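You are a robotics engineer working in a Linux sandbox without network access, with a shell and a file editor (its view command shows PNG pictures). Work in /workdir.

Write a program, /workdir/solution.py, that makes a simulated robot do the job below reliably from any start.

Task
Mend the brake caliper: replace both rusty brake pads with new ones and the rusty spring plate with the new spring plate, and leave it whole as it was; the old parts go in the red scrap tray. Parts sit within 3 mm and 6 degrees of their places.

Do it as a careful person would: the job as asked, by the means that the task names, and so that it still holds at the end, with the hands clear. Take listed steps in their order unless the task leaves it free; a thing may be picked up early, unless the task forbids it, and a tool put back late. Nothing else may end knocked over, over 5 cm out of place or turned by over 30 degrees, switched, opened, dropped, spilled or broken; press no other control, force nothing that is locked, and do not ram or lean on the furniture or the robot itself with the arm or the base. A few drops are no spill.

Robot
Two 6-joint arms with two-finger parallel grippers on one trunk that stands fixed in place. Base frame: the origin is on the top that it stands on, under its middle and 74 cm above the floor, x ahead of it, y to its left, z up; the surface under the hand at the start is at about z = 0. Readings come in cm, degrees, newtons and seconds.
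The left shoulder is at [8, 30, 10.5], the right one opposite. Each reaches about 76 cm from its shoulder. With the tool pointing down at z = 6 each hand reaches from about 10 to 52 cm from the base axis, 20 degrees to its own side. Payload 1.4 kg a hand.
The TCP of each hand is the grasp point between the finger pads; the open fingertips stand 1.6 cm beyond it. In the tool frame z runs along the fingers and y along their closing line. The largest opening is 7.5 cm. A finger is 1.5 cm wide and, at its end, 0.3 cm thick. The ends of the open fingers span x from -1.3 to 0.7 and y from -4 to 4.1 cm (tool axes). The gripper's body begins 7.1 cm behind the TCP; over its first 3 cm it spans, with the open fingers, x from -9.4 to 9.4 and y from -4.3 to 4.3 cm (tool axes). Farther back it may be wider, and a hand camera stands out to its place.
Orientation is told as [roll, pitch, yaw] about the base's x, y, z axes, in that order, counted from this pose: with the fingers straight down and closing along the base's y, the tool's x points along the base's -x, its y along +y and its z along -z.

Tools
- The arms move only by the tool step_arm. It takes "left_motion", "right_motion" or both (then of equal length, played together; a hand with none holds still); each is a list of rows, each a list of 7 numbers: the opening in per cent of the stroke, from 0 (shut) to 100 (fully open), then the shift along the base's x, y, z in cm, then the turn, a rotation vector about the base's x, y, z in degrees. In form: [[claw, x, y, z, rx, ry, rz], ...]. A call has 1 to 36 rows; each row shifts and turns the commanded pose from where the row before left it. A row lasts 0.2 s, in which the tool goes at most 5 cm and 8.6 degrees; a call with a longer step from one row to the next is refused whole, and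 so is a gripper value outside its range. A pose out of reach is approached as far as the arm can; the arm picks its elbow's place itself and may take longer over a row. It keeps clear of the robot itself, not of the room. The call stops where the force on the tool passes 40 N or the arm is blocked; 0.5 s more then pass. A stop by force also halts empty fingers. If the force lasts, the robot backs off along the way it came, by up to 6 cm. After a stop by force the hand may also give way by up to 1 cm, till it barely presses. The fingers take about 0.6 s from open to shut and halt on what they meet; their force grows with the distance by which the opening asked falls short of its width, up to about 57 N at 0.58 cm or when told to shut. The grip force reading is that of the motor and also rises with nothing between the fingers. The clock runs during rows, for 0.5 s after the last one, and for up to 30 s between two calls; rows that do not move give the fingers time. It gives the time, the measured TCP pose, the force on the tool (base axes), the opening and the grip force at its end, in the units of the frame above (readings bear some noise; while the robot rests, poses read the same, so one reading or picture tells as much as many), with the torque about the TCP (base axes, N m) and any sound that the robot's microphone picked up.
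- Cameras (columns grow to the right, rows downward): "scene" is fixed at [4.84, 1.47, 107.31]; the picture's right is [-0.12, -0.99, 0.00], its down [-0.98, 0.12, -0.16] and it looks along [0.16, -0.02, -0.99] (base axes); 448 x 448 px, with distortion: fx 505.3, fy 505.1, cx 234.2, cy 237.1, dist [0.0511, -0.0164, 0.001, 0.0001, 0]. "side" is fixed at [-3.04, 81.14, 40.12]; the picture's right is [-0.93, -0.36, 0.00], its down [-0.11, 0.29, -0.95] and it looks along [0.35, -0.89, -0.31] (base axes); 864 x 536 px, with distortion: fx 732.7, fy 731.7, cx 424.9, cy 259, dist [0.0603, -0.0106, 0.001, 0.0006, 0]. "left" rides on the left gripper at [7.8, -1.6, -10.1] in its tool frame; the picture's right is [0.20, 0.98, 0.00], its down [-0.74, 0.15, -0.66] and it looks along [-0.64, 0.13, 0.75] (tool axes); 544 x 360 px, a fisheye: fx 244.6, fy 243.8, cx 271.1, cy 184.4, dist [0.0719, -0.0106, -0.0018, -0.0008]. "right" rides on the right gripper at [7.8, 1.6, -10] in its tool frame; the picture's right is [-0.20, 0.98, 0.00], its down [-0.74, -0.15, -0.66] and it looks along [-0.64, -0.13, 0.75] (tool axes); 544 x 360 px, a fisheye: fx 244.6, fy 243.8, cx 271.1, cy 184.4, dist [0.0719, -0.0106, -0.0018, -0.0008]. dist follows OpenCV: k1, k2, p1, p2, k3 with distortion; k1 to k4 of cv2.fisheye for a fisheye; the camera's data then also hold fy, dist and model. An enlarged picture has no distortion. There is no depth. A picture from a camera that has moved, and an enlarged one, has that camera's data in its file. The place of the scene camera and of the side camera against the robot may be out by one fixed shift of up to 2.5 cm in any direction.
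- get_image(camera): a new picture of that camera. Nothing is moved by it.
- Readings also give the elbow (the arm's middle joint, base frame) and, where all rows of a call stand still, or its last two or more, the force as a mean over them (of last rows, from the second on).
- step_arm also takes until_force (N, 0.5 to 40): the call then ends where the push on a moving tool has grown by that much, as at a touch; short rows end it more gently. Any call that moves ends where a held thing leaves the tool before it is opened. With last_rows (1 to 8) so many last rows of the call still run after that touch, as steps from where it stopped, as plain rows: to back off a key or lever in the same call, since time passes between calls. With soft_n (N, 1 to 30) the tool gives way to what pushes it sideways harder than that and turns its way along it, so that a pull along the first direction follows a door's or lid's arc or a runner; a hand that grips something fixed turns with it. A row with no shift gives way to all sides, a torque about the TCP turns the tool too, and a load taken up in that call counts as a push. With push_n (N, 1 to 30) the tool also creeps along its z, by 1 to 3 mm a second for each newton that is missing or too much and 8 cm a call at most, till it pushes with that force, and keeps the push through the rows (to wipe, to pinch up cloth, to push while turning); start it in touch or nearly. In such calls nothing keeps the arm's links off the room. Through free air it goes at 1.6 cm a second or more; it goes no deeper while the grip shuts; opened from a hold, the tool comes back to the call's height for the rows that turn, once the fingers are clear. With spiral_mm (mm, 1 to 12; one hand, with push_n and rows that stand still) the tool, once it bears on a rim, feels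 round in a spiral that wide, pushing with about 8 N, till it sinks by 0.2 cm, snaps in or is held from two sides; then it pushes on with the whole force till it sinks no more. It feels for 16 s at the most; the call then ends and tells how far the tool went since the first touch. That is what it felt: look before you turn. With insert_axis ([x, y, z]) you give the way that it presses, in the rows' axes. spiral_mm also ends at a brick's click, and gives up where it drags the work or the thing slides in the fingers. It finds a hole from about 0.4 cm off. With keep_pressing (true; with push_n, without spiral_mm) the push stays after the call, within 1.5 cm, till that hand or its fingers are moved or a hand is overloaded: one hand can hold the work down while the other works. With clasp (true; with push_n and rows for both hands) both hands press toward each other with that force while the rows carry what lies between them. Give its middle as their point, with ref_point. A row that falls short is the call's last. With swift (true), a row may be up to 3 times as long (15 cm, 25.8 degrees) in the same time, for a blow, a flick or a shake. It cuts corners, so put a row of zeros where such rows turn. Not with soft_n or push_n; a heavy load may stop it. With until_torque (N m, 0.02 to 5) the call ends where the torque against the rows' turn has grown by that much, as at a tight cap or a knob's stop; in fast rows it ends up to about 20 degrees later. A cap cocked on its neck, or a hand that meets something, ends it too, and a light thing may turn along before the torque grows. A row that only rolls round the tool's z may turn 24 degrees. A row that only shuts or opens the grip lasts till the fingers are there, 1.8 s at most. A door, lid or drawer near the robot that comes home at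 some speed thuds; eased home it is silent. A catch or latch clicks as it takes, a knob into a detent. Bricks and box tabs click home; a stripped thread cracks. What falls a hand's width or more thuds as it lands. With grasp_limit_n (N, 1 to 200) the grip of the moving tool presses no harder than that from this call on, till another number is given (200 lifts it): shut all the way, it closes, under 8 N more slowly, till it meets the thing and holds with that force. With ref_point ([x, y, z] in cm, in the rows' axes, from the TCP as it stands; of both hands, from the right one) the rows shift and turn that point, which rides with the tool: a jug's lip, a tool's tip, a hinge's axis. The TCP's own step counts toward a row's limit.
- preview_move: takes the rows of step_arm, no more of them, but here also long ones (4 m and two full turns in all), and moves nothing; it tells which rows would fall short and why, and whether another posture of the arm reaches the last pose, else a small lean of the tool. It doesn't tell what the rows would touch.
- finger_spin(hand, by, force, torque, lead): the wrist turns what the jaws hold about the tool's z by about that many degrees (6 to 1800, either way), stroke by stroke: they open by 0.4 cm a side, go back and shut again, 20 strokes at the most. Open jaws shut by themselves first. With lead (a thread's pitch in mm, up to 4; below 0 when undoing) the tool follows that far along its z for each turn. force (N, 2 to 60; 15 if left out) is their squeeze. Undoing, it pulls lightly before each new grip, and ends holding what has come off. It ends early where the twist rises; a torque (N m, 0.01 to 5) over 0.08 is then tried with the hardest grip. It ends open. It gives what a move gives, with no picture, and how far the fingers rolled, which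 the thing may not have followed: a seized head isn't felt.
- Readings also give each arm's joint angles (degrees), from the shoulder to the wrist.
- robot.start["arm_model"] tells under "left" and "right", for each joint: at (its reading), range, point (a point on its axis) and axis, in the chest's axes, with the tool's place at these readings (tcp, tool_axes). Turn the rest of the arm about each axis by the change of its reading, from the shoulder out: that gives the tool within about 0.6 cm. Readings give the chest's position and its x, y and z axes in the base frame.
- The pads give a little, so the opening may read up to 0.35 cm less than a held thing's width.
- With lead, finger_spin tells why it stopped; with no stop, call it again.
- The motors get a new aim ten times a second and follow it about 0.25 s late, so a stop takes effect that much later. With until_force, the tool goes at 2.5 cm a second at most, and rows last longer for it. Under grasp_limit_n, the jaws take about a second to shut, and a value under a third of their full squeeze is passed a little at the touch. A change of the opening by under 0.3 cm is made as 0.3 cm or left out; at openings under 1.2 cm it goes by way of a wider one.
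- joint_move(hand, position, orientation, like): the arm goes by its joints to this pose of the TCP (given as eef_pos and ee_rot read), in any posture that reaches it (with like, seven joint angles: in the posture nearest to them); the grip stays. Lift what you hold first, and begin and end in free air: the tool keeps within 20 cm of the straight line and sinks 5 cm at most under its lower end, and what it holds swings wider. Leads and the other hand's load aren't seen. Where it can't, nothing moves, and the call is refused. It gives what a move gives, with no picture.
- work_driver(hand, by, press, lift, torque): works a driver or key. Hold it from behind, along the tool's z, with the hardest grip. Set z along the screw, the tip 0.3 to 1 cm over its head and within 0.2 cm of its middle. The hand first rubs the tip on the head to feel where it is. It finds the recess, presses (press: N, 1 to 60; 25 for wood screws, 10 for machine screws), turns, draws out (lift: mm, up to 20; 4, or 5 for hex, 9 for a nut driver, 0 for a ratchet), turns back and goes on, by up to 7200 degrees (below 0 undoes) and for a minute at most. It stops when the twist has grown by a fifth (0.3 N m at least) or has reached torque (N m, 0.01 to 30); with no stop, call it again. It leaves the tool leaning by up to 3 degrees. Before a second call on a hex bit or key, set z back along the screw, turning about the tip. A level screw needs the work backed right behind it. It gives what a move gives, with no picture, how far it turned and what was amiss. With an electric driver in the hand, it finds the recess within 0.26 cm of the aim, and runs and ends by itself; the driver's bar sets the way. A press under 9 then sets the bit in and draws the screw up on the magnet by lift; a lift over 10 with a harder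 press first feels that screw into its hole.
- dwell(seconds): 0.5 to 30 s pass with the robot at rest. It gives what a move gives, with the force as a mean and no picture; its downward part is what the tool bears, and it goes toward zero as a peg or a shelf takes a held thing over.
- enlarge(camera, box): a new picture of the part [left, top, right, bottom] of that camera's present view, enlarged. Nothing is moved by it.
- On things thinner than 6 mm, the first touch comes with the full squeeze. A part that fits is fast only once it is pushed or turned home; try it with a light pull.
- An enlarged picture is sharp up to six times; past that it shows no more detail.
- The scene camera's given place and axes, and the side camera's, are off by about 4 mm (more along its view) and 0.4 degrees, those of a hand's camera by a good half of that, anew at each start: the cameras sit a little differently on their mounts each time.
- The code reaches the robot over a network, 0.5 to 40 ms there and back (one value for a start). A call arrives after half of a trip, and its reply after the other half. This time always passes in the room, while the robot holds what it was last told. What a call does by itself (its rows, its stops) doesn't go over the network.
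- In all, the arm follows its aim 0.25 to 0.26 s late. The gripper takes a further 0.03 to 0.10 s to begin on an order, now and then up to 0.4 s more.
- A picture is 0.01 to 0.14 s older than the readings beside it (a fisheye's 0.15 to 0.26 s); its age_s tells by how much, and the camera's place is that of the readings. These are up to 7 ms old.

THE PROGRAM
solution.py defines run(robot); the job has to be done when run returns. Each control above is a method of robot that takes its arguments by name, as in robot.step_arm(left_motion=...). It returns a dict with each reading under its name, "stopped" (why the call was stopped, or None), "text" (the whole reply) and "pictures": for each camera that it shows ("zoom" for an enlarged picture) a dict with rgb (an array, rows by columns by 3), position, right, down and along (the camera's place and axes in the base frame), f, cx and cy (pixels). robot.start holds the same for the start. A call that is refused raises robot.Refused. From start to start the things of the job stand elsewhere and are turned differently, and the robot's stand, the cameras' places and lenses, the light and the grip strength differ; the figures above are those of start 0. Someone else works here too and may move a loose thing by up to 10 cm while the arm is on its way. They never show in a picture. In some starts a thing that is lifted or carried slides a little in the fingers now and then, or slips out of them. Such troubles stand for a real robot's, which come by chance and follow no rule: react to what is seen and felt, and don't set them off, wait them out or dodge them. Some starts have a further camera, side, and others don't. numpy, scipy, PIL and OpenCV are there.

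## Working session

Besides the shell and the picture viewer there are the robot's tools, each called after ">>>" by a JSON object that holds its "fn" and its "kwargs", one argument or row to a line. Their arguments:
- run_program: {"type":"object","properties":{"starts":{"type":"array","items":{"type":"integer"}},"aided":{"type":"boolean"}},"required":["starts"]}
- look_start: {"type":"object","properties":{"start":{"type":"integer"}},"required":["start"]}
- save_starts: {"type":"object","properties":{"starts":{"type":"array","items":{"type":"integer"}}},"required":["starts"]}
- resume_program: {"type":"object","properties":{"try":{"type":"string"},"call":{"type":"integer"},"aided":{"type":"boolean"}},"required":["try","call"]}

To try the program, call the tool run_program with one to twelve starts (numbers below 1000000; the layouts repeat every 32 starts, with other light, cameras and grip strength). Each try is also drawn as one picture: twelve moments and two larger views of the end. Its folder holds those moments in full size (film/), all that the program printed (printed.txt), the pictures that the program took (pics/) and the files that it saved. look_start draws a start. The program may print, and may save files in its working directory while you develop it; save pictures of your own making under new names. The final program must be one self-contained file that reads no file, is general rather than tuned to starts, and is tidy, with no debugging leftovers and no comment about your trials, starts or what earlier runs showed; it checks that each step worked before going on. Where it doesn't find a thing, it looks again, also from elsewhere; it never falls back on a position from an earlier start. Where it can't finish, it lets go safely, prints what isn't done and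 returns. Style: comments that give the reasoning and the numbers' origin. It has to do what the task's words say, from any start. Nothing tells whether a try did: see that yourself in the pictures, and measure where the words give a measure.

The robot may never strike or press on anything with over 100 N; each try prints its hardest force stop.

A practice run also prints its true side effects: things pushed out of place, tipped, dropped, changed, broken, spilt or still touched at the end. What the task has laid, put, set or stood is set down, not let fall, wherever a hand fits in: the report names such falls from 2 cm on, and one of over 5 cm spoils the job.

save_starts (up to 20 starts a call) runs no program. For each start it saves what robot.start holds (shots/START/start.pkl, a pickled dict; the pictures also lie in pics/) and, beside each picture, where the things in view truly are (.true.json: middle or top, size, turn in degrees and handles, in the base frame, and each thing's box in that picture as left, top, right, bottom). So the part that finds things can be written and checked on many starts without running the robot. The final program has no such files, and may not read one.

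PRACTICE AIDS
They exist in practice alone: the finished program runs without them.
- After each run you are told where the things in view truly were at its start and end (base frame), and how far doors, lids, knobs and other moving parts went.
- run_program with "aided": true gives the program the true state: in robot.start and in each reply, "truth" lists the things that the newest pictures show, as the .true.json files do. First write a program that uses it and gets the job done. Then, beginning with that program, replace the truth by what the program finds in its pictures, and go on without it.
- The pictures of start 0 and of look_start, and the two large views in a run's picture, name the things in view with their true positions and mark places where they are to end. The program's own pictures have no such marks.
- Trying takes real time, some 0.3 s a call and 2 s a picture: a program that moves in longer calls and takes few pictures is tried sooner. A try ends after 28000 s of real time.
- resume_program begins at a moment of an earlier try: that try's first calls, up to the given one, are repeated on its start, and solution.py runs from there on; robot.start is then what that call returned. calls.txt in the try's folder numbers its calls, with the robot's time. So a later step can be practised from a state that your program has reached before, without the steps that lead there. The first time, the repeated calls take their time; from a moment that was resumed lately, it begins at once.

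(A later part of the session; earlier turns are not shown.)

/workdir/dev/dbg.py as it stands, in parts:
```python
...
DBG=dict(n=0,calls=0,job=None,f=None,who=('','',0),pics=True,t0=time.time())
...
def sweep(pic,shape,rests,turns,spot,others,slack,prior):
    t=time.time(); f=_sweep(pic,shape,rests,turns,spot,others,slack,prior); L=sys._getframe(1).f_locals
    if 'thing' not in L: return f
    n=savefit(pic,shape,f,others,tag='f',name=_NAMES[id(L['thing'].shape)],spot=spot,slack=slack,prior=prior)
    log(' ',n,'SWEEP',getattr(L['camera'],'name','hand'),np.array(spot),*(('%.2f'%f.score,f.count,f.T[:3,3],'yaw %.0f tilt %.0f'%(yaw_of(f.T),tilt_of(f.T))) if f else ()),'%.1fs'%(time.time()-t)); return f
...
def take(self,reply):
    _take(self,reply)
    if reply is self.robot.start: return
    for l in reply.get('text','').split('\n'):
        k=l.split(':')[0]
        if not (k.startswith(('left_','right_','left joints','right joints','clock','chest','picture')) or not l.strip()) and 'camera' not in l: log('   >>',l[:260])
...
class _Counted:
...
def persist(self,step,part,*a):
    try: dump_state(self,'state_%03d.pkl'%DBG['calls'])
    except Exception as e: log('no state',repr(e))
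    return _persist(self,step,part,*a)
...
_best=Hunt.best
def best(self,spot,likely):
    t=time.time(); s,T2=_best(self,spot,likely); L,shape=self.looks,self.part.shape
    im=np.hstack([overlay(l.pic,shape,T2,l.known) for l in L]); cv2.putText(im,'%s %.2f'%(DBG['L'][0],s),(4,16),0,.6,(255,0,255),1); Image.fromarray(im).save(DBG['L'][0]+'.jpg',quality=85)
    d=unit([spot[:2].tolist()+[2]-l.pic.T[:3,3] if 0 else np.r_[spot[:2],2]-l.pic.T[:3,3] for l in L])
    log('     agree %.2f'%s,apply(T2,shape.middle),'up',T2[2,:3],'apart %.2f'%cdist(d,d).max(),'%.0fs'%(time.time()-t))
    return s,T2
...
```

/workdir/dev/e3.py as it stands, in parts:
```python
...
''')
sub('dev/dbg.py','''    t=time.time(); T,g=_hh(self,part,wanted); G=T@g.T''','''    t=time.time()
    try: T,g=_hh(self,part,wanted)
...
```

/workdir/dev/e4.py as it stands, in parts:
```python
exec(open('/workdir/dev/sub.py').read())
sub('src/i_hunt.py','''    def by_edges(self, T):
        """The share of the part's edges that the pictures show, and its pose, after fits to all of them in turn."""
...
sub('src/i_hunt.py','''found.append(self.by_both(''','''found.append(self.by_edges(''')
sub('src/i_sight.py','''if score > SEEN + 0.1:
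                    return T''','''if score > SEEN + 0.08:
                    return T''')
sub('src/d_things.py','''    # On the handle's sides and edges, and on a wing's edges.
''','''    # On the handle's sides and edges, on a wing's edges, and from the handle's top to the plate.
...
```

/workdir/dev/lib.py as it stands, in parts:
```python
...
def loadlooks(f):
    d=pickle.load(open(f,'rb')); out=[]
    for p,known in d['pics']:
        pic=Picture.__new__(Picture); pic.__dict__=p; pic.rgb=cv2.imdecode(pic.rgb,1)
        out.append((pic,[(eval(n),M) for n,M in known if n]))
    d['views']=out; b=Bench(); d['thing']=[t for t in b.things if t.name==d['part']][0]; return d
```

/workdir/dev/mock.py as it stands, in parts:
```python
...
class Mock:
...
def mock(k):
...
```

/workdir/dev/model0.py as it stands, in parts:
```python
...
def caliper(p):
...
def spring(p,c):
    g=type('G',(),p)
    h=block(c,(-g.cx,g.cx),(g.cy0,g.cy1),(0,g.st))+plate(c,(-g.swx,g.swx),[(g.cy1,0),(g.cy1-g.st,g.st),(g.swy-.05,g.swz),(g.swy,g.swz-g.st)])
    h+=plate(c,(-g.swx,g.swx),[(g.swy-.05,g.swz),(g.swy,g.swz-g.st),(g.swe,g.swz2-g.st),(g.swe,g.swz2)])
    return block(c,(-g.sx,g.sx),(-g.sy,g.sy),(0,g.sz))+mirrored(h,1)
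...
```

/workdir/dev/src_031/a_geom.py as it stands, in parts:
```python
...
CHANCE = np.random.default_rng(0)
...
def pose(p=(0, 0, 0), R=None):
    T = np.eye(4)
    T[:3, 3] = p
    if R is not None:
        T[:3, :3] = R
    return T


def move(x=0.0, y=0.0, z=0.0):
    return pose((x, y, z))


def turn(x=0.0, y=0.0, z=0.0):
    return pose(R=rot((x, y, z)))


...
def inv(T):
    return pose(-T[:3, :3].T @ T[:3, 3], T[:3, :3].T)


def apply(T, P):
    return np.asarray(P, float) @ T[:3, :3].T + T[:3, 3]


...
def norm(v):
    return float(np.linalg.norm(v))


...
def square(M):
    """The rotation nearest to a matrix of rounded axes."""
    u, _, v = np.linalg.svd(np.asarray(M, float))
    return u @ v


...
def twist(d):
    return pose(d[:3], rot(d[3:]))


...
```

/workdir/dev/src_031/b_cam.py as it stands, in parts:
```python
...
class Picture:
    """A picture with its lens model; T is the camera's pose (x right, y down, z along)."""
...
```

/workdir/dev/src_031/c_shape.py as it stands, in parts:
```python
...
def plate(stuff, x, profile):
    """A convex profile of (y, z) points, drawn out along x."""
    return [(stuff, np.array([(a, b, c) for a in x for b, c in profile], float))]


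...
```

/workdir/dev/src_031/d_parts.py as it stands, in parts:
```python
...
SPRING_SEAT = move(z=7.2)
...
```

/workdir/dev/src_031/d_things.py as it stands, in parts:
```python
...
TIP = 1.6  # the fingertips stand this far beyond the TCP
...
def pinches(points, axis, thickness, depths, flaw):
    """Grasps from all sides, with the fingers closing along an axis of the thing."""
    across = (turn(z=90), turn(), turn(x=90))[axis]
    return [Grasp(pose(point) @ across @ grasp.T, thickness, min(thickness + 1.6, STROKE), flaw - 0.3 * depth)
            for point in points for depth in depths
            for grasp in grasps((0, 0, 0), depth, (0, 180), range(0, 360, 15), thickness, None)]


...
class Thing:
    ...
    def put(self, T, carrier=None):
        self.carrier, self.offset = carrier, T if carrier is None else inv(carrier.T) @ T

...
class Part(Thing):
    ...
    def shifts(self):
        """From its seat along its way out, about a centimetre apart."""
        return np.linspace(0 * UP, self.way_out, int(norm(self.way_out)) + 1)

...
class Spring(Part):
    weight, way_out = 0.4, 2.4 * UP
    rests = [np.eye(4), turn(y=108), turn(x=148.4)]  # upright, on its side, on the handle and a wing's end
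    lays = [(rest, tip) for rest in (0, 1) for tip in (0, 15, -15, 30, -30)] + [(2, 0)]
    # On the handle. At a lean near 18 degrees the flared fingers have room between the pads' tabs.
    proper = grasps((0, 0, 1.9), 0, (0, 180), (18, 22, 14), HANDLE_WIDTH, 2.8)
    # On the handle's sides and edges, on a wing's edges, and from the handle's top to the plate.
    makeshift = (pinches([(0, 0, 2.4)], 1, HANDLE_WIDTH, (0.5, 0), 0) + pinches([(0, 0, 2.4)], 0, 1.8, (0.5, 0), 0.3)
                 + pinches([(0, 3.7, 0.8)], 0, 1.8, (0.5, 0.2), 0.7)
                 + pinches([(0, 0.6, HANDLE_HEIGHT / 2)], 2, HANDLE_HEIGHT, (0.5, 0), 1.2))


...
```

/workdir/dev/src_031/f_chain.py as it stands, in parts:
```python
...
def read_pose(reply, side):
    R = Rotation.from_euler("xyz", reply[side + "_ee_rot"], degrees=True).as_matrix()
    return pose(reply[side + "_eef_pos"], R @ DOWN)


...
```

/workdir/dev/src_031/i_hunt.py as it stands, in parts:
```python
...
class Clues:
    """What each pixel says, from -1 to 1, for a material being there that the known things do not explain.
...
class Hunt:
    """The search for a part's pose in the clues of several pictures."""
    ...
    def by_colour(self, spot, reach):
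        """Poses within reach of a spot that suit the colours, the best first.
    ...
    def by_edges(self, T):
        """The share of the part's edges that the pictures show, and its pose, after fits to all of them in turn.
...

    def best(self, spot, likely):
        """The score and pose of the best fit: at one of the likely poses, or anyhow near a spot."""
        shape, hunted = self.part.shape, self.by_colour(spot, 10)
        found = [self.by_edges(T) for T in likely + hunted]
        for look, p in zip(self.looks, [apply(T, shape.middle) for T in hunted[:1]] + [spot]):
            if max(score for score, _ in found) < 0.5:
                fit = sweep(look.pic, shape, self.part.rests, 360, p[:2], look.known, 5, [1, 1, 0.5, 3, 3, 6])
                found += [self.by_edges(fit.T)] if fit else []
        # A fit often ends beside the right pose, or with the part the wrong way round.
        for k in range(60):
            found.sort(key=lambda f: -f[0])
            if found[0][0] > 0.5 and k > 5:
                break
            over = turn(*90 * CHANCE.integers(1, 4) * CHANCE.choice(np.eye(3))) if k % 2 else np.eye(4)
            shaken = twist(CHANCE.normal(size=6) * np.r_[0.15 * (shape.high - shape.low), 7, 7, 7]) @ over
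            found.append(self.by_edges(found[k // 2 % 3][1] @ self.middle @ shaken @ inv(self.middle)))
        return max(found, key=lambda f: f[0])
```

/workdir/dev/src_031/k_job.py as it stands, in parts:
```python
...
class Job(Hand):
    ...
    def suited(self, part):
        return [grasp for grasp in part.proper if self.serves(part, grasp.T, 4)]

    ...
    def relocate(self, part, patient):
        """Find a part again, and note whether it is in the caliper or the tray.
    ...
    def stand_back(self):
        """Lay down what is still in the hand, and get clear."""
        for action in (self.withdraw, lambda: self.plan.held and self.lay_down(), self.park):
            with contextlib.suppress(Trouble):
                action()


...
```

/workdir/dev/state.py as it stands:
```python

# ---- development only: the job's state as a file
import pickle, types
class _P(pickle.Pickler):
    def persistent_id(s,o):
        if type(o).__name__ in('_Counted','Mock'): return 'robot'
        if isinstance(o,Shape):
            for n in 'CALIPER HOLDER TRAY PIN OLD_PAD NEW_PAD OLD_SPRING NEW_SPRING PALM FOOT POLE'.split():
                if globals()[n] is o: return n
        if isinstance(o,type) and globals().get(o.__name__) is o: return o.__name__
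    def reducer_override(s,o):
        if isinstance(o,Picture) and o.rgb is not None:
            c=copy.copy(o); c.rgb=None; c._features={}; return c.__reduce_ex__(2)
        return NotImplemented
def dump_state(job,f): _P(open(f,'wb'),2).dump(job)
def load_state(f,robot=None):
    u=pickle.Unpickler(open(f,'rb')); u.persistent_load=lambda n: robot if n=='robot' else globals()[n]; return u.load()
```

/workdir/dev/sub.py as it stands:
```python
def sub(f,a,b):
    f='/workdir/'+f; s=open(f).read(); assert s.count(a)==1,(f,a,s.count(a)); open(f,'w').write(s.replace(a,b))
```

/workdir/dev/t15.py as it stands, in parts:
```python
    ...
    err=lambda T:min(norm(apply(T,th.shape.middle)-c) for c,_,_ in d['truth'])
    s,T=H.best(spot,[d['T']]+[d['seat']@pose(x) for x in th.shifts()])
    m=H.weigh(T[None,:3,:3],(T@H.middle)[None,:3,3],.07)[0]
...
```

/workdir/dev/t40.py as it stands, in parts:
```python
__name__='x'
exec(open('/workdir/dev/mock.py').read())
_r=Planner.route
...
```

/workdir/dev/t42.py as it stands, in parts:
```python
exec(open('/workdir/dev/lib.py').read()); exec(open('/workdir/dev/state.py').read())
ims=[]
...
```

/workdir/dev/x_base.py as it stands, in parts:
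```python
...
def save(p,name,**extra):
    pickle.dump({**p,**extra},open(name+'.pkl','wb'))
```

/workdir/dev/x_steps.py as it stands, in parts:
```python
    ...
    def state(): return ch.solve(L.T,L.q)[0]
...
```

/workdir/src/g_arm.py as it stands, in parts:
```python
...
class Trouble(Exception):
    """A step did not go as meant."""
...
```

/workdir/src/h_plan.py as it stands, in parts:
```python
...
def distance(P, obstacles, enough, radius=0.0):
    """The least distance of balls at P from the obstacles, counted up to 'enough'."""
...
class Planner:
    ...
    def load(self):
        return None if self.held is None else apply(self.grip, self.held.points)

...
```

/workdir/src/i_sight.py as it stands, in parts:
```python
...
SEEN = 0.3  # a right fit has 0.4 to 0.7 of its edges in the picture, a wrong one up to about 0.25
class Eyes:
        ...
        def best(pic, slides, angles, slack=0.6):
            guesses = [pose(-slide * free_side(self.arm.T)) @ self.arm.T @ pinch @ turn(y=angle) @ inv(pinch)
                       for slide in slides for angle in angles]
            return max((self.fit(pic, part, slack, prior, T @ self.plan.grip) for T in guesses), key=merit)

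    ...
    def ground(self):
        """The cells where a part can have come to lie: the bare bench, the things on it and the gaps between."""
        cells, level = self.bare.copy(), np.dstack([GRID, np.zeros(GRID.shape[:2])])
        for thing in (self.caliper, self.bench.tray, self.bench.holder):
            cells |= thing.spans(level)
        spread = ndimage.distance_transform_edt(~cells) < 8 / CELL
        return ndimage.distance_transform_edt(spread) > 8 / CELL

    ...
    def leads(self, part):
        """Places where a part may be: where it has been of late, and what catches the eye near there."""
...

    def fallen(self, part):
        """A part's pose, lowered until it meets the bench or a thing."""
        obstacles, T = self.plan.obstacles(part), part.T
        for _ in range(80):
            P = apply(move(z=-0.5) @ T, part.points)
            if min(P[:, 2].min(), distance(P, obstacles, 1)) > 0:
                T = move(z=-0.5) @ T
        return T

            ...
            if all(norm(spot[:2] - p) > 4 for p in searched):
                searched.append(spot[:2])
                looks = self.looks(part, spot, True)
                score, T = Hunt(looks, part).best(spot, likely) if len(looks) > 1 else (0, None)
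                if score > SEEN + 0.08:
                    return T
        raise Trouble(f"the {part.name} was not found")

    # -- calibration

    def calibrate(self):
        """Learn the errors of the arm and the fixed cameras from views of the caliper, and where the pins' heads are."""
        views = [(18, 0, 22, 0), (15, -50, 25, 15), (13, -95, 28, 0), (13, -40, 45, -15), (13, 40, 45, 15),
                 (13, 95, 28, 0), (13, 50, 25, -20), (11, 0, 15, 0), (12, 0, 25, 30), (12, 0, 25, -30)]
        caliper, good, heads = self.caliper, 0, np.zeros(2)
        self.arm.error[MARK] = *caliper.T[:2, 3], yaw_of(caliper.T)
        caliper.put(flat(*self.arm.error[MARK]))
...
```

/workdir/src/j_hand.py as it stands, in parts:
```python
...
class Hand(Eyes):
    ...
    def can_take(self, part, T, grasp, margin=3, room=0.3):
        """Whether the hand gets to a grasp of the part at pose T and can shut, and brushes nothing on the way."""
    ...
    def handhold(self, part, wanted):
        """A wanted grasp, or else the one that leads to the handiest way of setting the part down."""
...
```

```bash
cd /workdir; cat > /tmp/e.py <<'E'
exec(open('/workdir/dev/sub.py').read())
s=open('src/i_hunt.py').read()
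a=s.index('    def best(self, spot, likely):')
s=s[:a]+'''    def best(self, spot, likely, perch):
        """The score and pose of the best fit near a spot: at one of the likely poses, on a raised place, or anyhow."""
        shape, hunted = self.part.shape, self.by_colour(spot, 10)

        def judged(T):
            """Farther from the spot, too little of the part is in the pictures to go by."""
            score, T = self.by_edges(T)
            return score * (norm(apply(T, shape.middle)[:2] - spot[:2]) < 11), T

        found = [judged(T) for T in likely + hunted]
        # On the bench the part lies level. On a perch it may lean, and its colour is lost among the others there.
        places = [apply(T, shape.middle) for T in hunted[:1]] + [spot]
        sweeps = [(look, p, 0, [1, 1, 0.5, 3, 3, 6]) for look, p in zip(self.looks, places)]
        if norm(perch[:2] - spot[:2]) < 7:
            sweeps += [(look, perch, perch[2], [1, 1, 1, 8, 8, 8]) for look in self.looks]
        for look, p, level, prior in sweeps:
            if max(score for score, _ in found) < 0.5:
                rests = [move(z=level) @ rest for rest in self.part.rests]
                fit = sweep(look.pic, shape, rests, 360, p[:2], look.known, 5, prior)
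                found += [judged(fit.T)] if fit else []
        # A fit often ends beside the right pose, or with the part the wrong way round.
        for k in range(60):
            found.sort(key=lambda f: -f[0])
            if found[0][0] > 0.5 and k > 5:
                break
            over = turn(*90 * CHANCE.integers(1, 4) * CHANCE.choice(np.eye(3))) if k % 2 else np.eye(4)
            shaken = twist(CHANCE.normal(size=6) * np.r_[0.15 * (shape.high - shape.low), 7, 7, 7]) @ over
            found.append(judged(found[k // 2 % 3][1] @ self.middle @ shaken @ inv(self.middle)))
        return max(found, key=lambda f: f[0])


'''
open('src/i_hunt.py','w').write(s)
s=open('src/i_sight.py').read()
a=s.index('    def fallen(self, part):'); b=s.index('    # -- calibration')
s=s[:a]+'''    def fallen(self, part, T):
        """A part's pose T, lowered until the part meets the bench or a thing."""
        obstacles = self.plan.obstacles(part)
        for _ in range(80):
            P = apply(move(z=-0.5) @ T, part.points)
            if min(P[:, 2].min(), distance(P, obstacles, 1)) > 0:
                T = move(z=-0.5) @ T
        return T

    def find(self, part):
        """The pose of a part, however it lies."""
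        part.put(self.fallen(part, part.T), part.carrier)
        searched, perch = [], apply(self.caliper.T, SPRING_SEAT[:3, 3])
        likely = [part.T, *part.trail, *(self.caliper.T @ part.seat @ pose(shift) for shift in part.shifts())]
        for spot in self.leads(part):
            if all(norm(spot[:2] - p) > 4 for p in searched):
                searched.append(spot[:2])
                looks = self.looks(part, spot, True)
                score, T = Hunt(looks, part).best(spot, likely, perch) if len(looks) > 1 else (0, None)
                if score > SEEN + 0.05 and T[2, 3] - self.fallen(part, T)[2, 3] < 3:  # nothing stays in the air
                    return T
        raise Trouble(f"the {part.name} was not found")

'''+s[b:]
open('src/i_sight.py','w').write(s)
sub('dev/dbg.py','def best(self,spot,likely):','def best(self,spot,likely,perch):')
sub('dev/dbg.py','_best(self,spot,likely);','_best(self,spot,likely,perch);')
sub('dev/t15.py',"for x in th.shifts()])","for x in th.shifts()],apply(j.caliper.T,SPRING_SEAT[:3,3]))")
E
python3 /tmp/e.py; grep -n "SPRING_SEAT" src/d_parts.py; grep -h "agree" runs/03[02]_*/log.txt runs/02[6-9]_*/log.txt | awk '{print $2}' | sort -n | uniq -c | tr '\n' ';'; python3 dev/t15.py runs/032_start202/L{075,092,095,114,117,166}_NEW_SPRING.pkl
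```

```text
18:SPRING_SEAT = move(z=7.2)
     81 0;      1 0.02;      1 0.07;      1 0.08;      2 0.09;      1 0.10;      4 0.11;      3 0.12;      2 0.13;      3 0.14;      9 0.15;     10 0.16;     13 0.17;     19 0.18;     28 0.19;     25 0.20;     17 0.21;     16 0.22;     18 0.23;     13 0.24;     14 0.25;     10 0.26;     10 0.27;      6 0.28;      7 0.29;      7 0.30;     11 0.31;      5 0.32;      4 0.33;      3 0.34;      3 0.35;      1 0.36;      1 0.37;      1 0.39;      3 0.41;      2 0.42;      1 0.43;      2 0.44;      1 0.45;      3 0.46;      6 0.48;      4 0.49;      7 0.50;      3 0.51;      6 0.52;      4 0.53;      3 0.54;      3 0.55;      2 0.56;     11 0.57;      3 0.58;      4 0.59;      3 0.60;      4 0.61;      9 0.62;      4 0.63;      3 0.64;      1 0.65;      2 0.66;      4 0.67;      1 0.68;      1 0.70;      4 0.71;      1 0.72;     56 1;     25 2;     21 3;     17 4;      5 5;     11 6;      7 7;      5 8;      1 11;      2 12;      2 13;      1 14;start202/L075_NEW_SPRING.pkl 3 truth at  2 | 0.36 m-0.003 e1.1 40s
start202/L092_NEW_SPRING.pkl 3 truth at 14 | 0.23 m0.001 e20.4 21s
start202/L095_NEW_SPRING.pkl 3 truth at  3 | 0.40 m0.021 e1.0 42s
start202/L114_NEW_SPRING.pkl 3 truth at 15 | 0.18 m0.031 e16.0 20s
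start202/L117_NEW_SPRING.pkl 3 truth at  1 | 0.39 m0.022 e1.0 42s
start202/L166_NEW_SPRING.pkl 3 truth at  1 | 0.38 m0.017 e0.9 40s
```

```bash
cd /workdir; cat > dev/t43.py <<'E'
__name__='x'
exec(open('/workdir/dev/mock.py').read()); exec(open('/workdir/dev/state.py').read())
r=Mock(202%32); j=load_state('runs/032_start202/state_333.pkl',r); sp=j.bench.spring; g=j.ground()
for f in ['075','095']:
    d=loadlooks(f'runs/032_start202/L{f}_NEW_SPRING.pkl'); spot=np.r_[d['spot'][:2],8]
    H=Hunt([Clues(p,k,spot,g) for p,k in d['views']],sp)
    s,T=max((H.by_edges(sweep(l.pic,sp.shape,[move(z=7.2)@r for r in sp.rests],360,j.caliper.T[:2,3],l.known,5,[1,1,1,8,8,8]).T) for l in H.looks),key=lambda x:x[0])
    sp.put(T); print(s,inv(j.caliper.T)@T, T[2,3]-j.fallen(sp,T)[2,3]); t=time.time()
    try:
        T,gr=j.handhold(sp,j.suited(sp)); print('grasp',gr.thickness,apply(gr.T,(0,0,TIP)),(T@gr.T)[:3,2],(T@gr.T)[:3,1],time.time()-t)
    except Trouble as e: print(e,time.time()-t)
E
python3 dev/t43.py; sed -n 1,100p src/d_parts.py
```

```text
0.35958106091347114 [[-0.34 -0.2   0.92 -1.43]
 [ 0.24  0.93  0.29  0.18]
 [-0.91  0.32 -0.27  9.47]
 [ 0.    0.    0.    1.  ]] 0.0
there is no room to reach the new spring plate 0.7665889263153076
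0.3952300116752794 [[-0.45 -0.38  0.81 -0.9 ]
 [ 0.03  0.9   0.44  1.06]
 [-0.89  0.23 -0.39  9.47]
 [ 0.    0.    0.    1.  ]] 0.0
there is no room to reach the new spring plate 0.7144787311553955
# ---------------------------------------------------------------------------
# The things of the job. Their sizes were measured in close-up pictures.
# The caliper's frame has its origin on the bench under its middle, x along the
# pins toward their heads, y along the pads and z up.
# ---------------------------------------------------------------------------

WALL_IN, WALL_OUT, WALL_TOP = 2.63, 4.0, 9.4  # the two walls that carry the pins
WINDOW, BRIDGE_TOP = 5.08, 9.0                # the bridges join the walls at y = +-WINDOW
DISC_TOP = 6.6
PAD_HEIGHT, PAD_PLATE, PAD_TAB = 8.8, 0.5, 2.4
HANDLE_HEIGHT, HANDLE_WIDTH = 3.4, 1.6        # the bow on the spring plate
SHAFT, SHAFT_RADIUS = 8.5, 0.25               # a pin
HEAD, HEAD_RADIUS = 2.2, 0.63
TRAY_FLOOR, TRAY_RIM, TRAY_INSIDE = 0.4, 3.5, (10.2, 11.2)

# Where the parts sit in the caliper, and the new pads in their holder.
PAD_SEATS = [turn(z=a) @ move(2.57, 0, 2.8) for a in (0, 180)]
SPRING_SEAT = move(z=7.2)
PIN_SEATS = [move(WALL_OUT, y, 8.48) for y in (-3.8, 3.8)]
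HOLDER_SEATS = [turn(z=a) @ move(3.56, 0, 0.4) for a in (0, 180)]


def caliper_solids():
    x = (WALL_IN, WALL_OUT)
    quarter = plate(YELLOW, x, [(2.9, 1), (5.2, 1), (7.2, 4), (7.2, 8.4), (6.2, WALL_TOP), (3.3, WALL_TOP), (2.9, 9)])
    quarter += plate(YELLOW, x, [(1.8, 1), (2.9, 1), (2.9, 6.3), (1.8, 4.8)])
    quarter += turned(YELLOW, [(WALL_OUT, 2.0), (5.45, 2.0), (6.1, 1.6)], 3.9, 4.1)
    quarter += turned(BLACK, [(WALL_OUT, 0.68), (4.45, 0.68)], 6.3, 6.6, 6)
    quarter += block(YELLOW, (1.08, WALL_IN), (WINDOW, 6.4), (1, 6.8))
    bridge = plate(YELLOW, (-WALL_IN, WALL_IN), [(WINDOW, 6.8), (7.2, 6.8), (7.2, 8.4), (6.6, BRIDGE_TOP),
                                                 (WINDOW + 0.3, BRIDGE_TOP), (WINDOW, BRIDGE_TOP - 0.3)])
    return (bevelled(NAVY, (-8.5, 8.5), (-8.8, 8.8), (0, 1), 0.2) + mirrored(quarter, 0, 1) + mirrored(bridge, 1)
            + mirrored(block(YELLOW, x, (-1.8, 1.8), (1, 4.8)), 0) + block(GREY, (-1, 1), (-8, 8), (1, DISC_TOP)))


def pad_solids(stuff):
    """The origin is at the foot of the plate's back; the lining faces -x."""
    x, top = (-PAD_PLATE, 0), PAD_HEIGHT
    half = plate(stuff, x, [(1.2, 5.2), (1.8, 5.2), (1.2, 6)])
    half += plate(stuff, x, [(2.8, 5.2), (4.8, 5.2), (4.8, 6.2), (4.4, 6.6), (3.2, 6.6), (2.8, 6.2)])
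    tab = plate(stuff, x, [(-1.2, 5.2), (1.2, 5.2), (1.2, top - 0.5), (0.7, top), (-0.7, top), (-1.2, top - 0.5)])
    return (block(stuff, x, (-5, 5), (0, 5.2)) + tab + mirrored(half, 1)
            + bevelled(GREY, (-1.5, -PAD_PLATE), (-4.7, 4.7), (0, 4.4), 0.13))


def spring_solids(stuff):
    """The origin is under the handle; the wings, which the pins hold down, lie along y."""
    half = block(stuff, (-1.95, 1.95), (0.78, 1.6), (0, 0.14))
    half += plate(stuff, (-0.9, 0.9), [(1.6, 0), (1.46, 0.14), (2.0, 0.88), (2.05, 0.74)])
    half += block(stuff, (-0.9, 0.9), (2.0, 4.9), (0.74, 0.88))
    half += block(stuff, (-0.9, 0.9), (0.66, HANDLE_WIDTH / 2), (0, HANDLE_HEIGHT))
    return block(stuff, (-0.9, 0.9), (-0.66, 0.66), (HANDLE_HEIGHT - 0.14, HANDLE_HEIGHT)) + mirrored(half, 1)


def pin_solids():
    """The origin is on the axis where the head begins; the shaft points along -x."""
    return (turned(BLACK, [(0, HEAD_RADIUS), (HEAD - 0.2, HEAD_RADIUS), (HEAD, HEAD_RADIUS - 0.2)], 0, 0)
            + turned(STEEL, [(0, SHAFT_RADIUS), (0.45 - SHAFT, SHAFT_RADIUS), (-SHAFT, 0.04)], 0, 0))


def holder_solids():
    y = (-5.6, 5.6)
    return (block(WOOD, (-5, 5), y, (0, 0.4)) + block(WOOD, (-1.95, 1.95), y, (0.4, 2.35))
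            + mirrored(block(WOOD, (3.7, 5), y, (0.4, 2.35)), 0))


def tray_solids():
    """Its walls are 0.8 cm thick and rounded at the top."""
    (a, b), arc = TRAY_INSIDE, np.radians(np.arange(0, 91, 22.5))
    half = [(0.4, 0), *zip(0.1 + 0.3 * np.cos(arc), TRAY_RIM - 0.3 + 0.3 * np.sin(arc))]

    def walls(along, out):
        profile = [(out + 0.4 + side * y, z) for side in (1, -1) for y, z in half]
        return mirrored(plate(RED, (-along - 0.5, along + 0.5), profile), 1)

    return block(RED, (-a, a), (-b, b), (0, TRAY_FLOOR)) + walls(a, b) + placed(walls(b, a), turn(z=90))


def finger_solids():
    """In the tool's frame, shut: a blade that flares away from the camera. Rows are z, x from, x to, thickness."""
    cuts = [(1.6, -0.45, 0.7, 0.25), (0.3, -1.55, 0.8, 0.5), (-3.8, -5, 1.15, 2.2), (-5.3, -9.2, 1.5, 2.3)]
    rings = [[(x, y, z) for x in (x0, x1) for y in (0, thick)] for z, x0, x1, thick in cuts]
    return [(GREY, np.array(a + b, float)) for a, b in zip(rings, rings[1:])]


def palm_solids():
    """The rest of the hand: rail, housing, motor and the camera on its bracket."""
    return (block(GREY, (-9.4, 1.9), (-5.5, 5.5), (-7.1, -5.2)) + block(GREY, (-9.4, 1.9), (-4.3, 4.3), (-10.1, -7.1))
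            + block(GREY, (-8, -0.4), (-3.8, 3.8), (-19, -10.1)))


CALIPER, HOLDER, TRAY, PIN = map(Shape, (caliper_solids(), holder_solids(), tray_solids(), pin_solids()))
OLD_PAD, NEW_PAD = Shape(pad_solids(RUST)), Shape(pad_solids(BLUE))
OLD_SPRING, NEW_SPRING = Shape(spring_solids(RUST)), Shape(spring_solids(STEEL))
HEADS = Shape(sum((placed(pin_solids()[:1], T) for T in PIN_SEATS), []))
FINGERS = [Shape(mirrored(finger_solids(), 1)[k:k + 3]) for k in (0, 3)]
PALM = Shape(palm_solids())
CAMERA = Shape(block(GREY, (0, 9.6), (-2.9, 2.9), (-13, -9.8)))
```

```bash
cd /workdir; cat > dev/t44.py <<'E'
__name__='x'
exec(open('/workdir/dev/mock.py').read()); exec(open('/workdir/dev/state.py').read())
r=Mock(202%32); j=load_state('runs/032_start202/state_333.pkl',r); sp=j.bench.spring
C=j.caliper.T
Ts=[np.array([[-0.34,-0.2,0.92,-1.43],[0.24,0.93,0.29,0.18],[-0.91,0.32,-0.27,9.47],[0,0,0,1]]),np.array([[-0.45,-0.38,0.81,-0.9],[0.03,0.9,0.44,1.06],[-0.89,0.23,-0.39,9.47],[0,0,0,1]])]
sets=dict(handle=pinches([(0,0,2.4)],1,1.6,(.5,0,-.4),0),handle2=pinches([(0,0,1.7)],1,1.6,(.5,0,-.4),0),bars=pinches([(x,0,.07) for x in(-1.5,1.5)],1,3.2,(.3,0),0),
  wing=pinches([(0,4.2,.81)],2,.14,(.5,0,-.3),0),wingedge=pinches([(0, 4.2, 0.8)], 0, 1.8, (0.5, 0.2), 0.7),onebar=pinches([(x,1.19,.07) for x in(-1.5,1.5)],1,.82,(.3,0),0))
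for T in Ts:
    T=C@pose(T[:3,3],square(T[:3,:3])); sp.put(T)
    for n,G in sets.items():
        print(n,[sum(j.can_take(sp,T@M,g,room=room) for g in G for M in sp.twins) for room in(.3,.1,0.0)])
E
python3 dev/t44.py
```

```text
handle [0, 0, 0]
handle2 [0, 0, 0]
bars [18, 18, 18]
wing [6, 7, 7]
wingedge [0, 0, 0]
onebar [3, 6, 7]
handle [0, 0, 0]
handle2 [0, 0, 0]
bars [8, 10, 12]
wing [0, 0, 0]
wingedge [0, 0, 0]
onebar [5, 8, 9]
```

```bash
cd /workdir; cat > /tmp/e.py <<'E'
exec(open('/workdir/dev/sub.py').read())
sub('src/d_things.py','''    # On the handle's sides and edges, on a wing's edges, and from the handle's top to the plate.
''','''    # On the handle's sides and edges, on a wing's edges, across both bars, and from the handle's top to the plate.
''')
sub('src/d_things.py','''                 + pinches([(0, 3.7, 0.8)], 0, 1.8, (0.5, 0.2), 0.7)
''','''                 + pinches([(0, 3.7, 0.8)], 0, 1.8, (0.5, 0.2), 0.7) + pinches([(1.5, 0, 0.07)], 1, 3.2, (0.3, 0), 0.9)
''')
E
python3 /tmp/e.py; python3 dev/t43.py; grep -ln "load_state" dev/*.py | tr '\n' ' '; ls dev/*.py | tr '\n' ' '; sed -n 345,356p runs/032_start202/calls.txt | cut -c1-160
```

```text
0.35958106091347114 [[-0.34 -0.2   0.92 -1.43]
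 [ 0.24  0.93  0.29  0.18]
 [-0.91  0.32 -0.27  9.47]
 [ 0.    0.    0.    1.  ]] 0.0
grasp 3.2 [1.21 0.   0.15] [ 0.31  0.09 -0.95] [0.93 0.2  0.32] 3.3973522186279297
0.3952300116752794 [[-0.45 -0.38  0.81 -0.9 ]
 [ 0.03  0.9   0.44  1.06]
 [-0.89  0.23 -0.39  9.47]
 [ 0.    0.    0.    1.  ]] 0.0
grasp 3.2 [1.5  0.   0.07] [ 0.33 -0.25 -0.91] [0.9  0.38 0.23] 3.2018213272094727
dev/state.py dev/t11.py dev/t14.py dev/t15.py dev/t16.py dev/t17.py dev/t18.py dev/t19.py dev/t20.py dev/t21.py dev/t24.py dev/t25.py dev/t28.py dev/t35.py dev/t42.py dev/t43.py dev/t44.py dev/t9.py dev/aid.py dev/aided_ok.py dev/cam.py dev/cams.py dev/dbg.py dev/drop.py dev/drop_new.py dev/e1.py dev/e2.py dev/e3.py dev/e4.py dev/feas.py dev/fit0.py dev/fit1.py dev/fit2.py dev/fit3.py dev/fit4.py dev/fit5.py dev/fit6.py dev/fit7.py dev/kin.py dev/lib.py dev/logger.py dev/mock.py dev/model0.py dev/mont.py dev/pick.py dev/plot.py dev/state.py dev/sub.py dev/t1.py dev/t10.py dev/t11.py dev/t12.py dev/t13.py dev/t14.py dev/t15.py dev/t16.py dev/t17.py dev/t18.py dev/t19.py dev/t2.py dev/t20.py dev/t21.py dev/t22.py dev/t23.py dev/t24.py dev/t25.py dev/t26.py dev/t27.py dev/t28.py dev/t29.py dev/t3.py dev/t30.py dev/t31.py dev/t32.py dev/t33.py dev/t34.py dev/t35.py dev/t36.py dev/t37.py dev/t38.py dev/t39.py dev/t4.py dev/t40.py dev/t41.py dev/t42.py dev/t43.py dev/t44.py dev/t5.py dev/t6.py dev/t7.py dev/t8.py dev/t9.py dev/truths.py dev/unaided_025.py dev/x1.py dev/x2.py dev/x3.py dev/x4.py dev/x5.py dev/x_X.py dev/x_base.py dev/x_cal.py dev/x_pin.py dev/x_play.py dev/x_steps.py 345 461.3 s step_arm
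346 462.6 s dwell
347 462.6 s enlarge
348 465.0 s step_arm
349 472.7 s step_arm
350 473.8 s step_arm
351 475.2 s step_arm
352 476.8 s step_arm
353 481.4 s step_arm
354 482.6 s dwell
355 482.7 s enlarge
356 482.8 s enlarge
```

```bash
cd /workdir; cat > dev/resume.py <<'E'


# ---- development only: go on from a saved state
def run(robot):
    DBG['t0']=time.time(); robot=_Counted(robot); j=DBG['job']=load_state('/workdir/runs/032_start202/state_333.pkl',robot)
    j.arm.lens=Picture(pickle.load(open('/workdir/shots/10/start.pkl','rb'))['pictures'][j.arm.side]) if 0 else j.arm.lens
    j.arm.take(robot.start); j.arm.aim=read_pose(robot.start,j.arm.side); j.arm.opening=j.arm.width; b=j.bench
    b.spring.trail.append(b.spring.T); b.spring.put(j.caliper.T@move(.88,.29,13.65))
    j.relocate(b.spring,True); j.persist(Job.fit_spring,b.spring)
    for p in b.pins: j.persist(Job.fit_pin,p)
    j.stand_back()
E
cat src/b_cam.py | sed -n 1,110p; dev/mk.sh src/*.py dev/state.py dev/dbg.py dev/resume.py
```

```text
# ---------------------------------------------------------------------------
# Pictures
# ---------------------------------------------------------------------------

class Picture:
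    """A picture with its lens model; T is the camera's pose (x right, y down, z along)."""

    def __init__(self, data):
        self.rgb = np.ascontiguousarray(data["rgb"][..., :3])
        self.h, self.w = self.rgb.shape[:2]
        self.T = pose(data["position"], square(np.array([data["right"], data["down"], data["along"]]).T))
        self.f = np.array([data["f"], data.get("fy", data["f"])], float)
        self.c = np.array([data["cx"], data["cy"]], float)
        self.model = data.get("model")
        self.k = np.array(data.get("dist", [0] * 5), float)
        self._features = {}

    def _fisheye(self, t):
        t2, k = np.minimum(t * t, 2.5), self.k
        return 1 + t2 * (k[0] + t2 * (k[1] + t2 * (k[2] + t2 * k[3])))

    def pixels(self, X):
        """Where points, given in the camera's frame, appear."""
        if self.model == "fisheye":
            r = np.hypot(X[..., 0], X[..., 1]) + 1e-9
            t = np.arctan2(r, X[..., 2])
            return X[..., :2] * (t * self._fisheye(t) / r)[..., None] * self.f + self.c
        u = X[..., :2] / np.maximum(X[..., 2:], 1e-3)
        if self.model:
            k, x, y = self.k, u[..., :1], u[..., 1:]
            r2 = np.minimum(x * x + y * y, 1.5)
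            skew = np.concatenate([2 * k[2] * x * y + k[3] * (r2 + 2 * x * x),
                                   k[2] * (r2 + 2 * y * y) + 2 * k[3] * x * y], -1)
            u = u * (1 + r2 * (k[0] + r2 * (k[1] + r2 * k[4]))) + np.clip(skew, -0.02, 0.02)
        return u * self.f + self.c

    def project(self, P):
        return self.pixels(apply(inv(self.T), P))

    def rays(self, uv):
        """The unit directions, in the camera's frame, in which pixels look."""
        d = (np.asarray(uv, float) - self.c) / self.f
        if self.model == "fisheye":
            r = np.linalg.norm(d, axis=-1, keepdims=True) + 1e-9
            t = r
            for _ in range(7):
                t = r / self._fisheye(t)
            return np.concatenate([d / r * np.sin(t), np.cos(t)], -1)
        u, one = d, np.ones_like(d[..., :1])
        for _ in range(5 if self.model else 0):
            u = u + d - (self.pixels(np.concatenate([u, one], -1)) - self.c) / self.f
        return unit(np.concatenate([u, one], -1))

    def on_level(self, uv, z):
        """Where the pixels' rays meet the level plane at height z."""
        d = self.rays(uv) @ self.T[:3, :3].T
        return self.T[:3, 3] + d * (z - self.T[2, 3]) / np.minimum(d[..., 2:], -1e-3)

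    def inside(self, uv, border=3):
        ok = (uv[..., 0] > border) & (uv[..., 0] < self.w - 1 - border)
        ok &= (uv[..., 1] > border) & (uv[..., 1] < self.h - 1 - border)
        if self.model == "fisheye":  # the image circle ends just inside the picture's width
            ok &= np.linalg.norm(uv - self.c, axis=-1) < 0.48 * self.w
        return ok

    def features(self, blur):
        """Lightness, yellowness and redness; the last two hardly change with the light."""
        if blur not in self._features:
            rgb = cv2.GaussianBlur(self.rgb.astype(np.float32), (0, 0), blur)
            self._features[blur] = tint(rgb)
        return self._features[blur]


def tint(rgb):
    r, g, b = rgb[..., 0], rgb[..., 1], rgb[..., 2]
    mean = (r + g + b) / 3 + 20  # the 20 keeps the grain of dark parts down
    return np.stack([np.log(mean), (0.5 * (r + g) - b) / mean, (r - g) / mean], -1).astype(np.float32)


def sample(image, uv):
    """Bilinear lookup at an array (n, m, 2) of pixels."""
    uv = np.asarray(uv, np.float32)
    return cv2.remap(image, uv[..., 0], uv[..., 1], cv2.INTER_LINEAR, borderMode=cv2.BORDER_REPLICATE)


def shoot(robot, camera, lens, T, points):
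    """A new picture from a camera at pose T; given points, only the part of it around them, enlarged."""
    if points is None:
        return Picture(robot.get_image(camera=camera)["pictures"][camera])
    uv, size = lens.pixels(apply(inv(T), points)), np.array([lens.w, lens.h])
    low, high = np.clip(uv.min(0), 0, size), np.clip(uv.max(0), 0, size)
    side = np.clip((high - low).max() + 20, 100, 300)  # beyond six times, enlarging shows no more
    corner = np.clip((low + high - side) / 2, 0, size - side)
    box = [int(v) for v in (*corner, *(corner + side))]
    return Picture(robot.enlarge(camera=camera, box=box)["pictures"]["zoom"])


class Stand:
    """A camera that is fixed in the room; shift is by how much its place is off, once that is known."""

    def __init__(self, robot, name):
        self.robot, self.name, self.lens = robot, name, Picture(robot.start["pictures"][name])
        self.shift, self.aligned = np.eye(4), False

    def picture(self, points=None):
        pic = shoot(self.robot, self.name, self.lens, self.shift @ self.lens.T, points)
        pic.T = self.shift @ pic.T
        return pic
```

>>> {"fn": "resume_program", "kwargs": {
  "try": "032_start202",
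  "call": 352,
  "aided": true
}}

```text
start 202: the program crashed; ended at 822 s after 83 calls; force stops 0; side effects: none; picture: runs/033_start202/film.png
truly, at the start (base frame, cm): new blue brake pad middle [27.3, 19.6, 4.8], turned -87.0 degrees; new blue brake pad middle [27.1, 25.2, 4.8], turned 93.0 degrees; new spring plate middle [42.1, 47.3, 1.7], turned 105.0 degrees; pad pin middle [27.7, 6.1, 8.4], turned -90.0 degrees; pad pin middle [35.3, 6.1, 8.4], turned -90.0 degrees; rusty brake pad middle [31.5, 5.2, 7.2], turned -90.0 degrees; rusty brake pad middle [31.5, 8.8, 7.2], turned 90.0 degrees; rusty spring plate middle [31.5, 7.0, 8.9], turned -90.0 degrees; red scrap tray inside top [35.0, -24.5, 0.4], turned -90.0 degrees; red scrap tray middle [35.0, -24.5, 1.8], turned -90.0 degrees; pad holder middle [27.2, 22.4, 1.2], turned -87.0 degrees; leaflet middle [58.4, 15.1, 13.3], turned -89.0 degrees; caliper brush middle [62.9, -35.5, 1.9], turned -81.0 degrees; pad paste tub middle [66.0, 49.0, 2.8], turned -102.0 degrees; caliper cleaner aerosol middle [67.0, 62.0, 10.0], turned -82.0 degrees
truly, at the end (base frame, cm): new blue brake pad middle [31.5, 5.2, 7.2], turned -90.0 degrees; new blue brake pad middle [31.4, 8.8, 7.2], turned 90.0 degrees; new spring plate middle [32.3, 7.0, 9.1], turned 55.0 degrees; pad pin middle [30.0, 35.9, 0.5], turned 102.0 degrees; pad pin middle [9.2, 54.0, 0.5], turned -3.0 degrees; rusty brake pad middle [40.2, -30.0, 1.2], turned -92.0 degrees; rusty brake pad middle [29.7, -30.1, 1.2], turned 88.0 degrees; rusty spring plate middle [29.5, -17.1, 2.1], turned -95.0 degrees; red scrap tray inside top [35.0, -24.5, 0.4], turned -90.0 degrees; pad holder middle [27.2, 22.4, 1.2],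 turned -87.0 degrees; red scrap tray middle [35.0, -24.5, 1.8], turned -90.0 degrees
Traceback (most recent call last):
  File "solution.py", line 2453, in run
    j.relocate(b.spring,True); j.persist(Job.fit_spring,b.spring)
    ~~~~~~~~~~^^^^^^^^^^^^^^^
  File "solution.py", line 2391, in g
    if name in('seek','calibrate','relocate'): log('  ->',[(t.name,t.T[:3,3].round(1).tolist(),round(yaw_of(t.T))) for t in (a or [self.caliper]) if t.T is not None],[s.shift[:3,3].round(1).tolist() for s in self.stands])
                                                                                                                                                     ^^^
AttributeError: 'bool' object has no attribute 'T'
```

```bash
cd /workdir; grep -E "=====|TROUBLE|agree|  L[0-9]" runs/033_start202/log.txt | cut -c1-170; sed -i 's/j.relocate(b.spring,True)/j.relocate(b.spring,patient=True)/' dev/resume.py
```

```text
===== relocate new spring plate  #0 0s
  L002_NEW_SPRING close [31.05  5.62  9.85] 3 truth [([32.3, 7.0, 9.1], 55.0, 106)]
     agree 0.44 [38.37 11.37 17.83] up [-0.31 -0.78 -0.55] apart 0.53 29s
  L004_NEW_SPRING wide [31.05  5.62  9.85] 3 truth [([32.3, 7.0, 9.1], 55.0, 106)]
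  L008_NEW_SPRING close [50.31 -7.19  1.72] 3 truth [([32.3, 7.0, 9.1], 55.0, 106)]
     agree 0.30 [52.73  3.1   4.49] up [0.45 0.31 0.84] apart 0.72 21s
  L011_NEW_SPRING close [29.5 33. ] 3 truth [([32.3, 7.0, 9.1], 55.0, 106)]
     agree 0.10 [30.63 35.6   1.7 ] up [-0.06  0.02  1.  ] apart 1.15 23s
  L012_NEW_SPRING close [36.5 -4. ] 3 truth [([32.3, 7.0, 9.1], 55.0, 106)]
     agree 0.16 [35.15  2.38  1.37] up [ 0.97 -0.04 -0.25] apart 0.55 24s
  L014_NEW_SPRING close [41.69 46.9   1.58] 3 truth [([32.3, 7.0, 9.1], 55.0, 106)]
     agree 0.05 [47.89 37.9   4.7 ] up [0.91 0.4  0.13] apart 1.10 16s
  L016_NEW_SPRING close [ 5.16 11.9   5.1 ] 3 truth [([32.3, 7.0, 9.1], 55.0, 106)]
     agree 0.17 [0.7  3.19 5.64] up [ 0.5   0.69 -0.52] apart 0.64 18s
  L017_NEW_SPRING close [ 7.  16.5] 3 truth [([32.3, 7.0, 9.1], 55.0, 106)]
     agree 0.40 [ 4.13  7.23 14.13] up [ 0.41  0.7  -0.59] apart 0.88 16s
```

```bash
cd /workdir; python3 - <<'E'
from PIL import Image
fs=['runs/033_start202/L002_NEW_SPRING.jpg','runs/033_start202/L017_NEW_SPRING.jpg']
W=Image.new('RGB',(1632,1088))
for i,f in enumerate(fs): W.paste(Image.open('/workdir/'+f),(0,i*544))
W.resize((1224,816)).save('/workdir/dev/m.png')
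E
```

```text
(no output)
```

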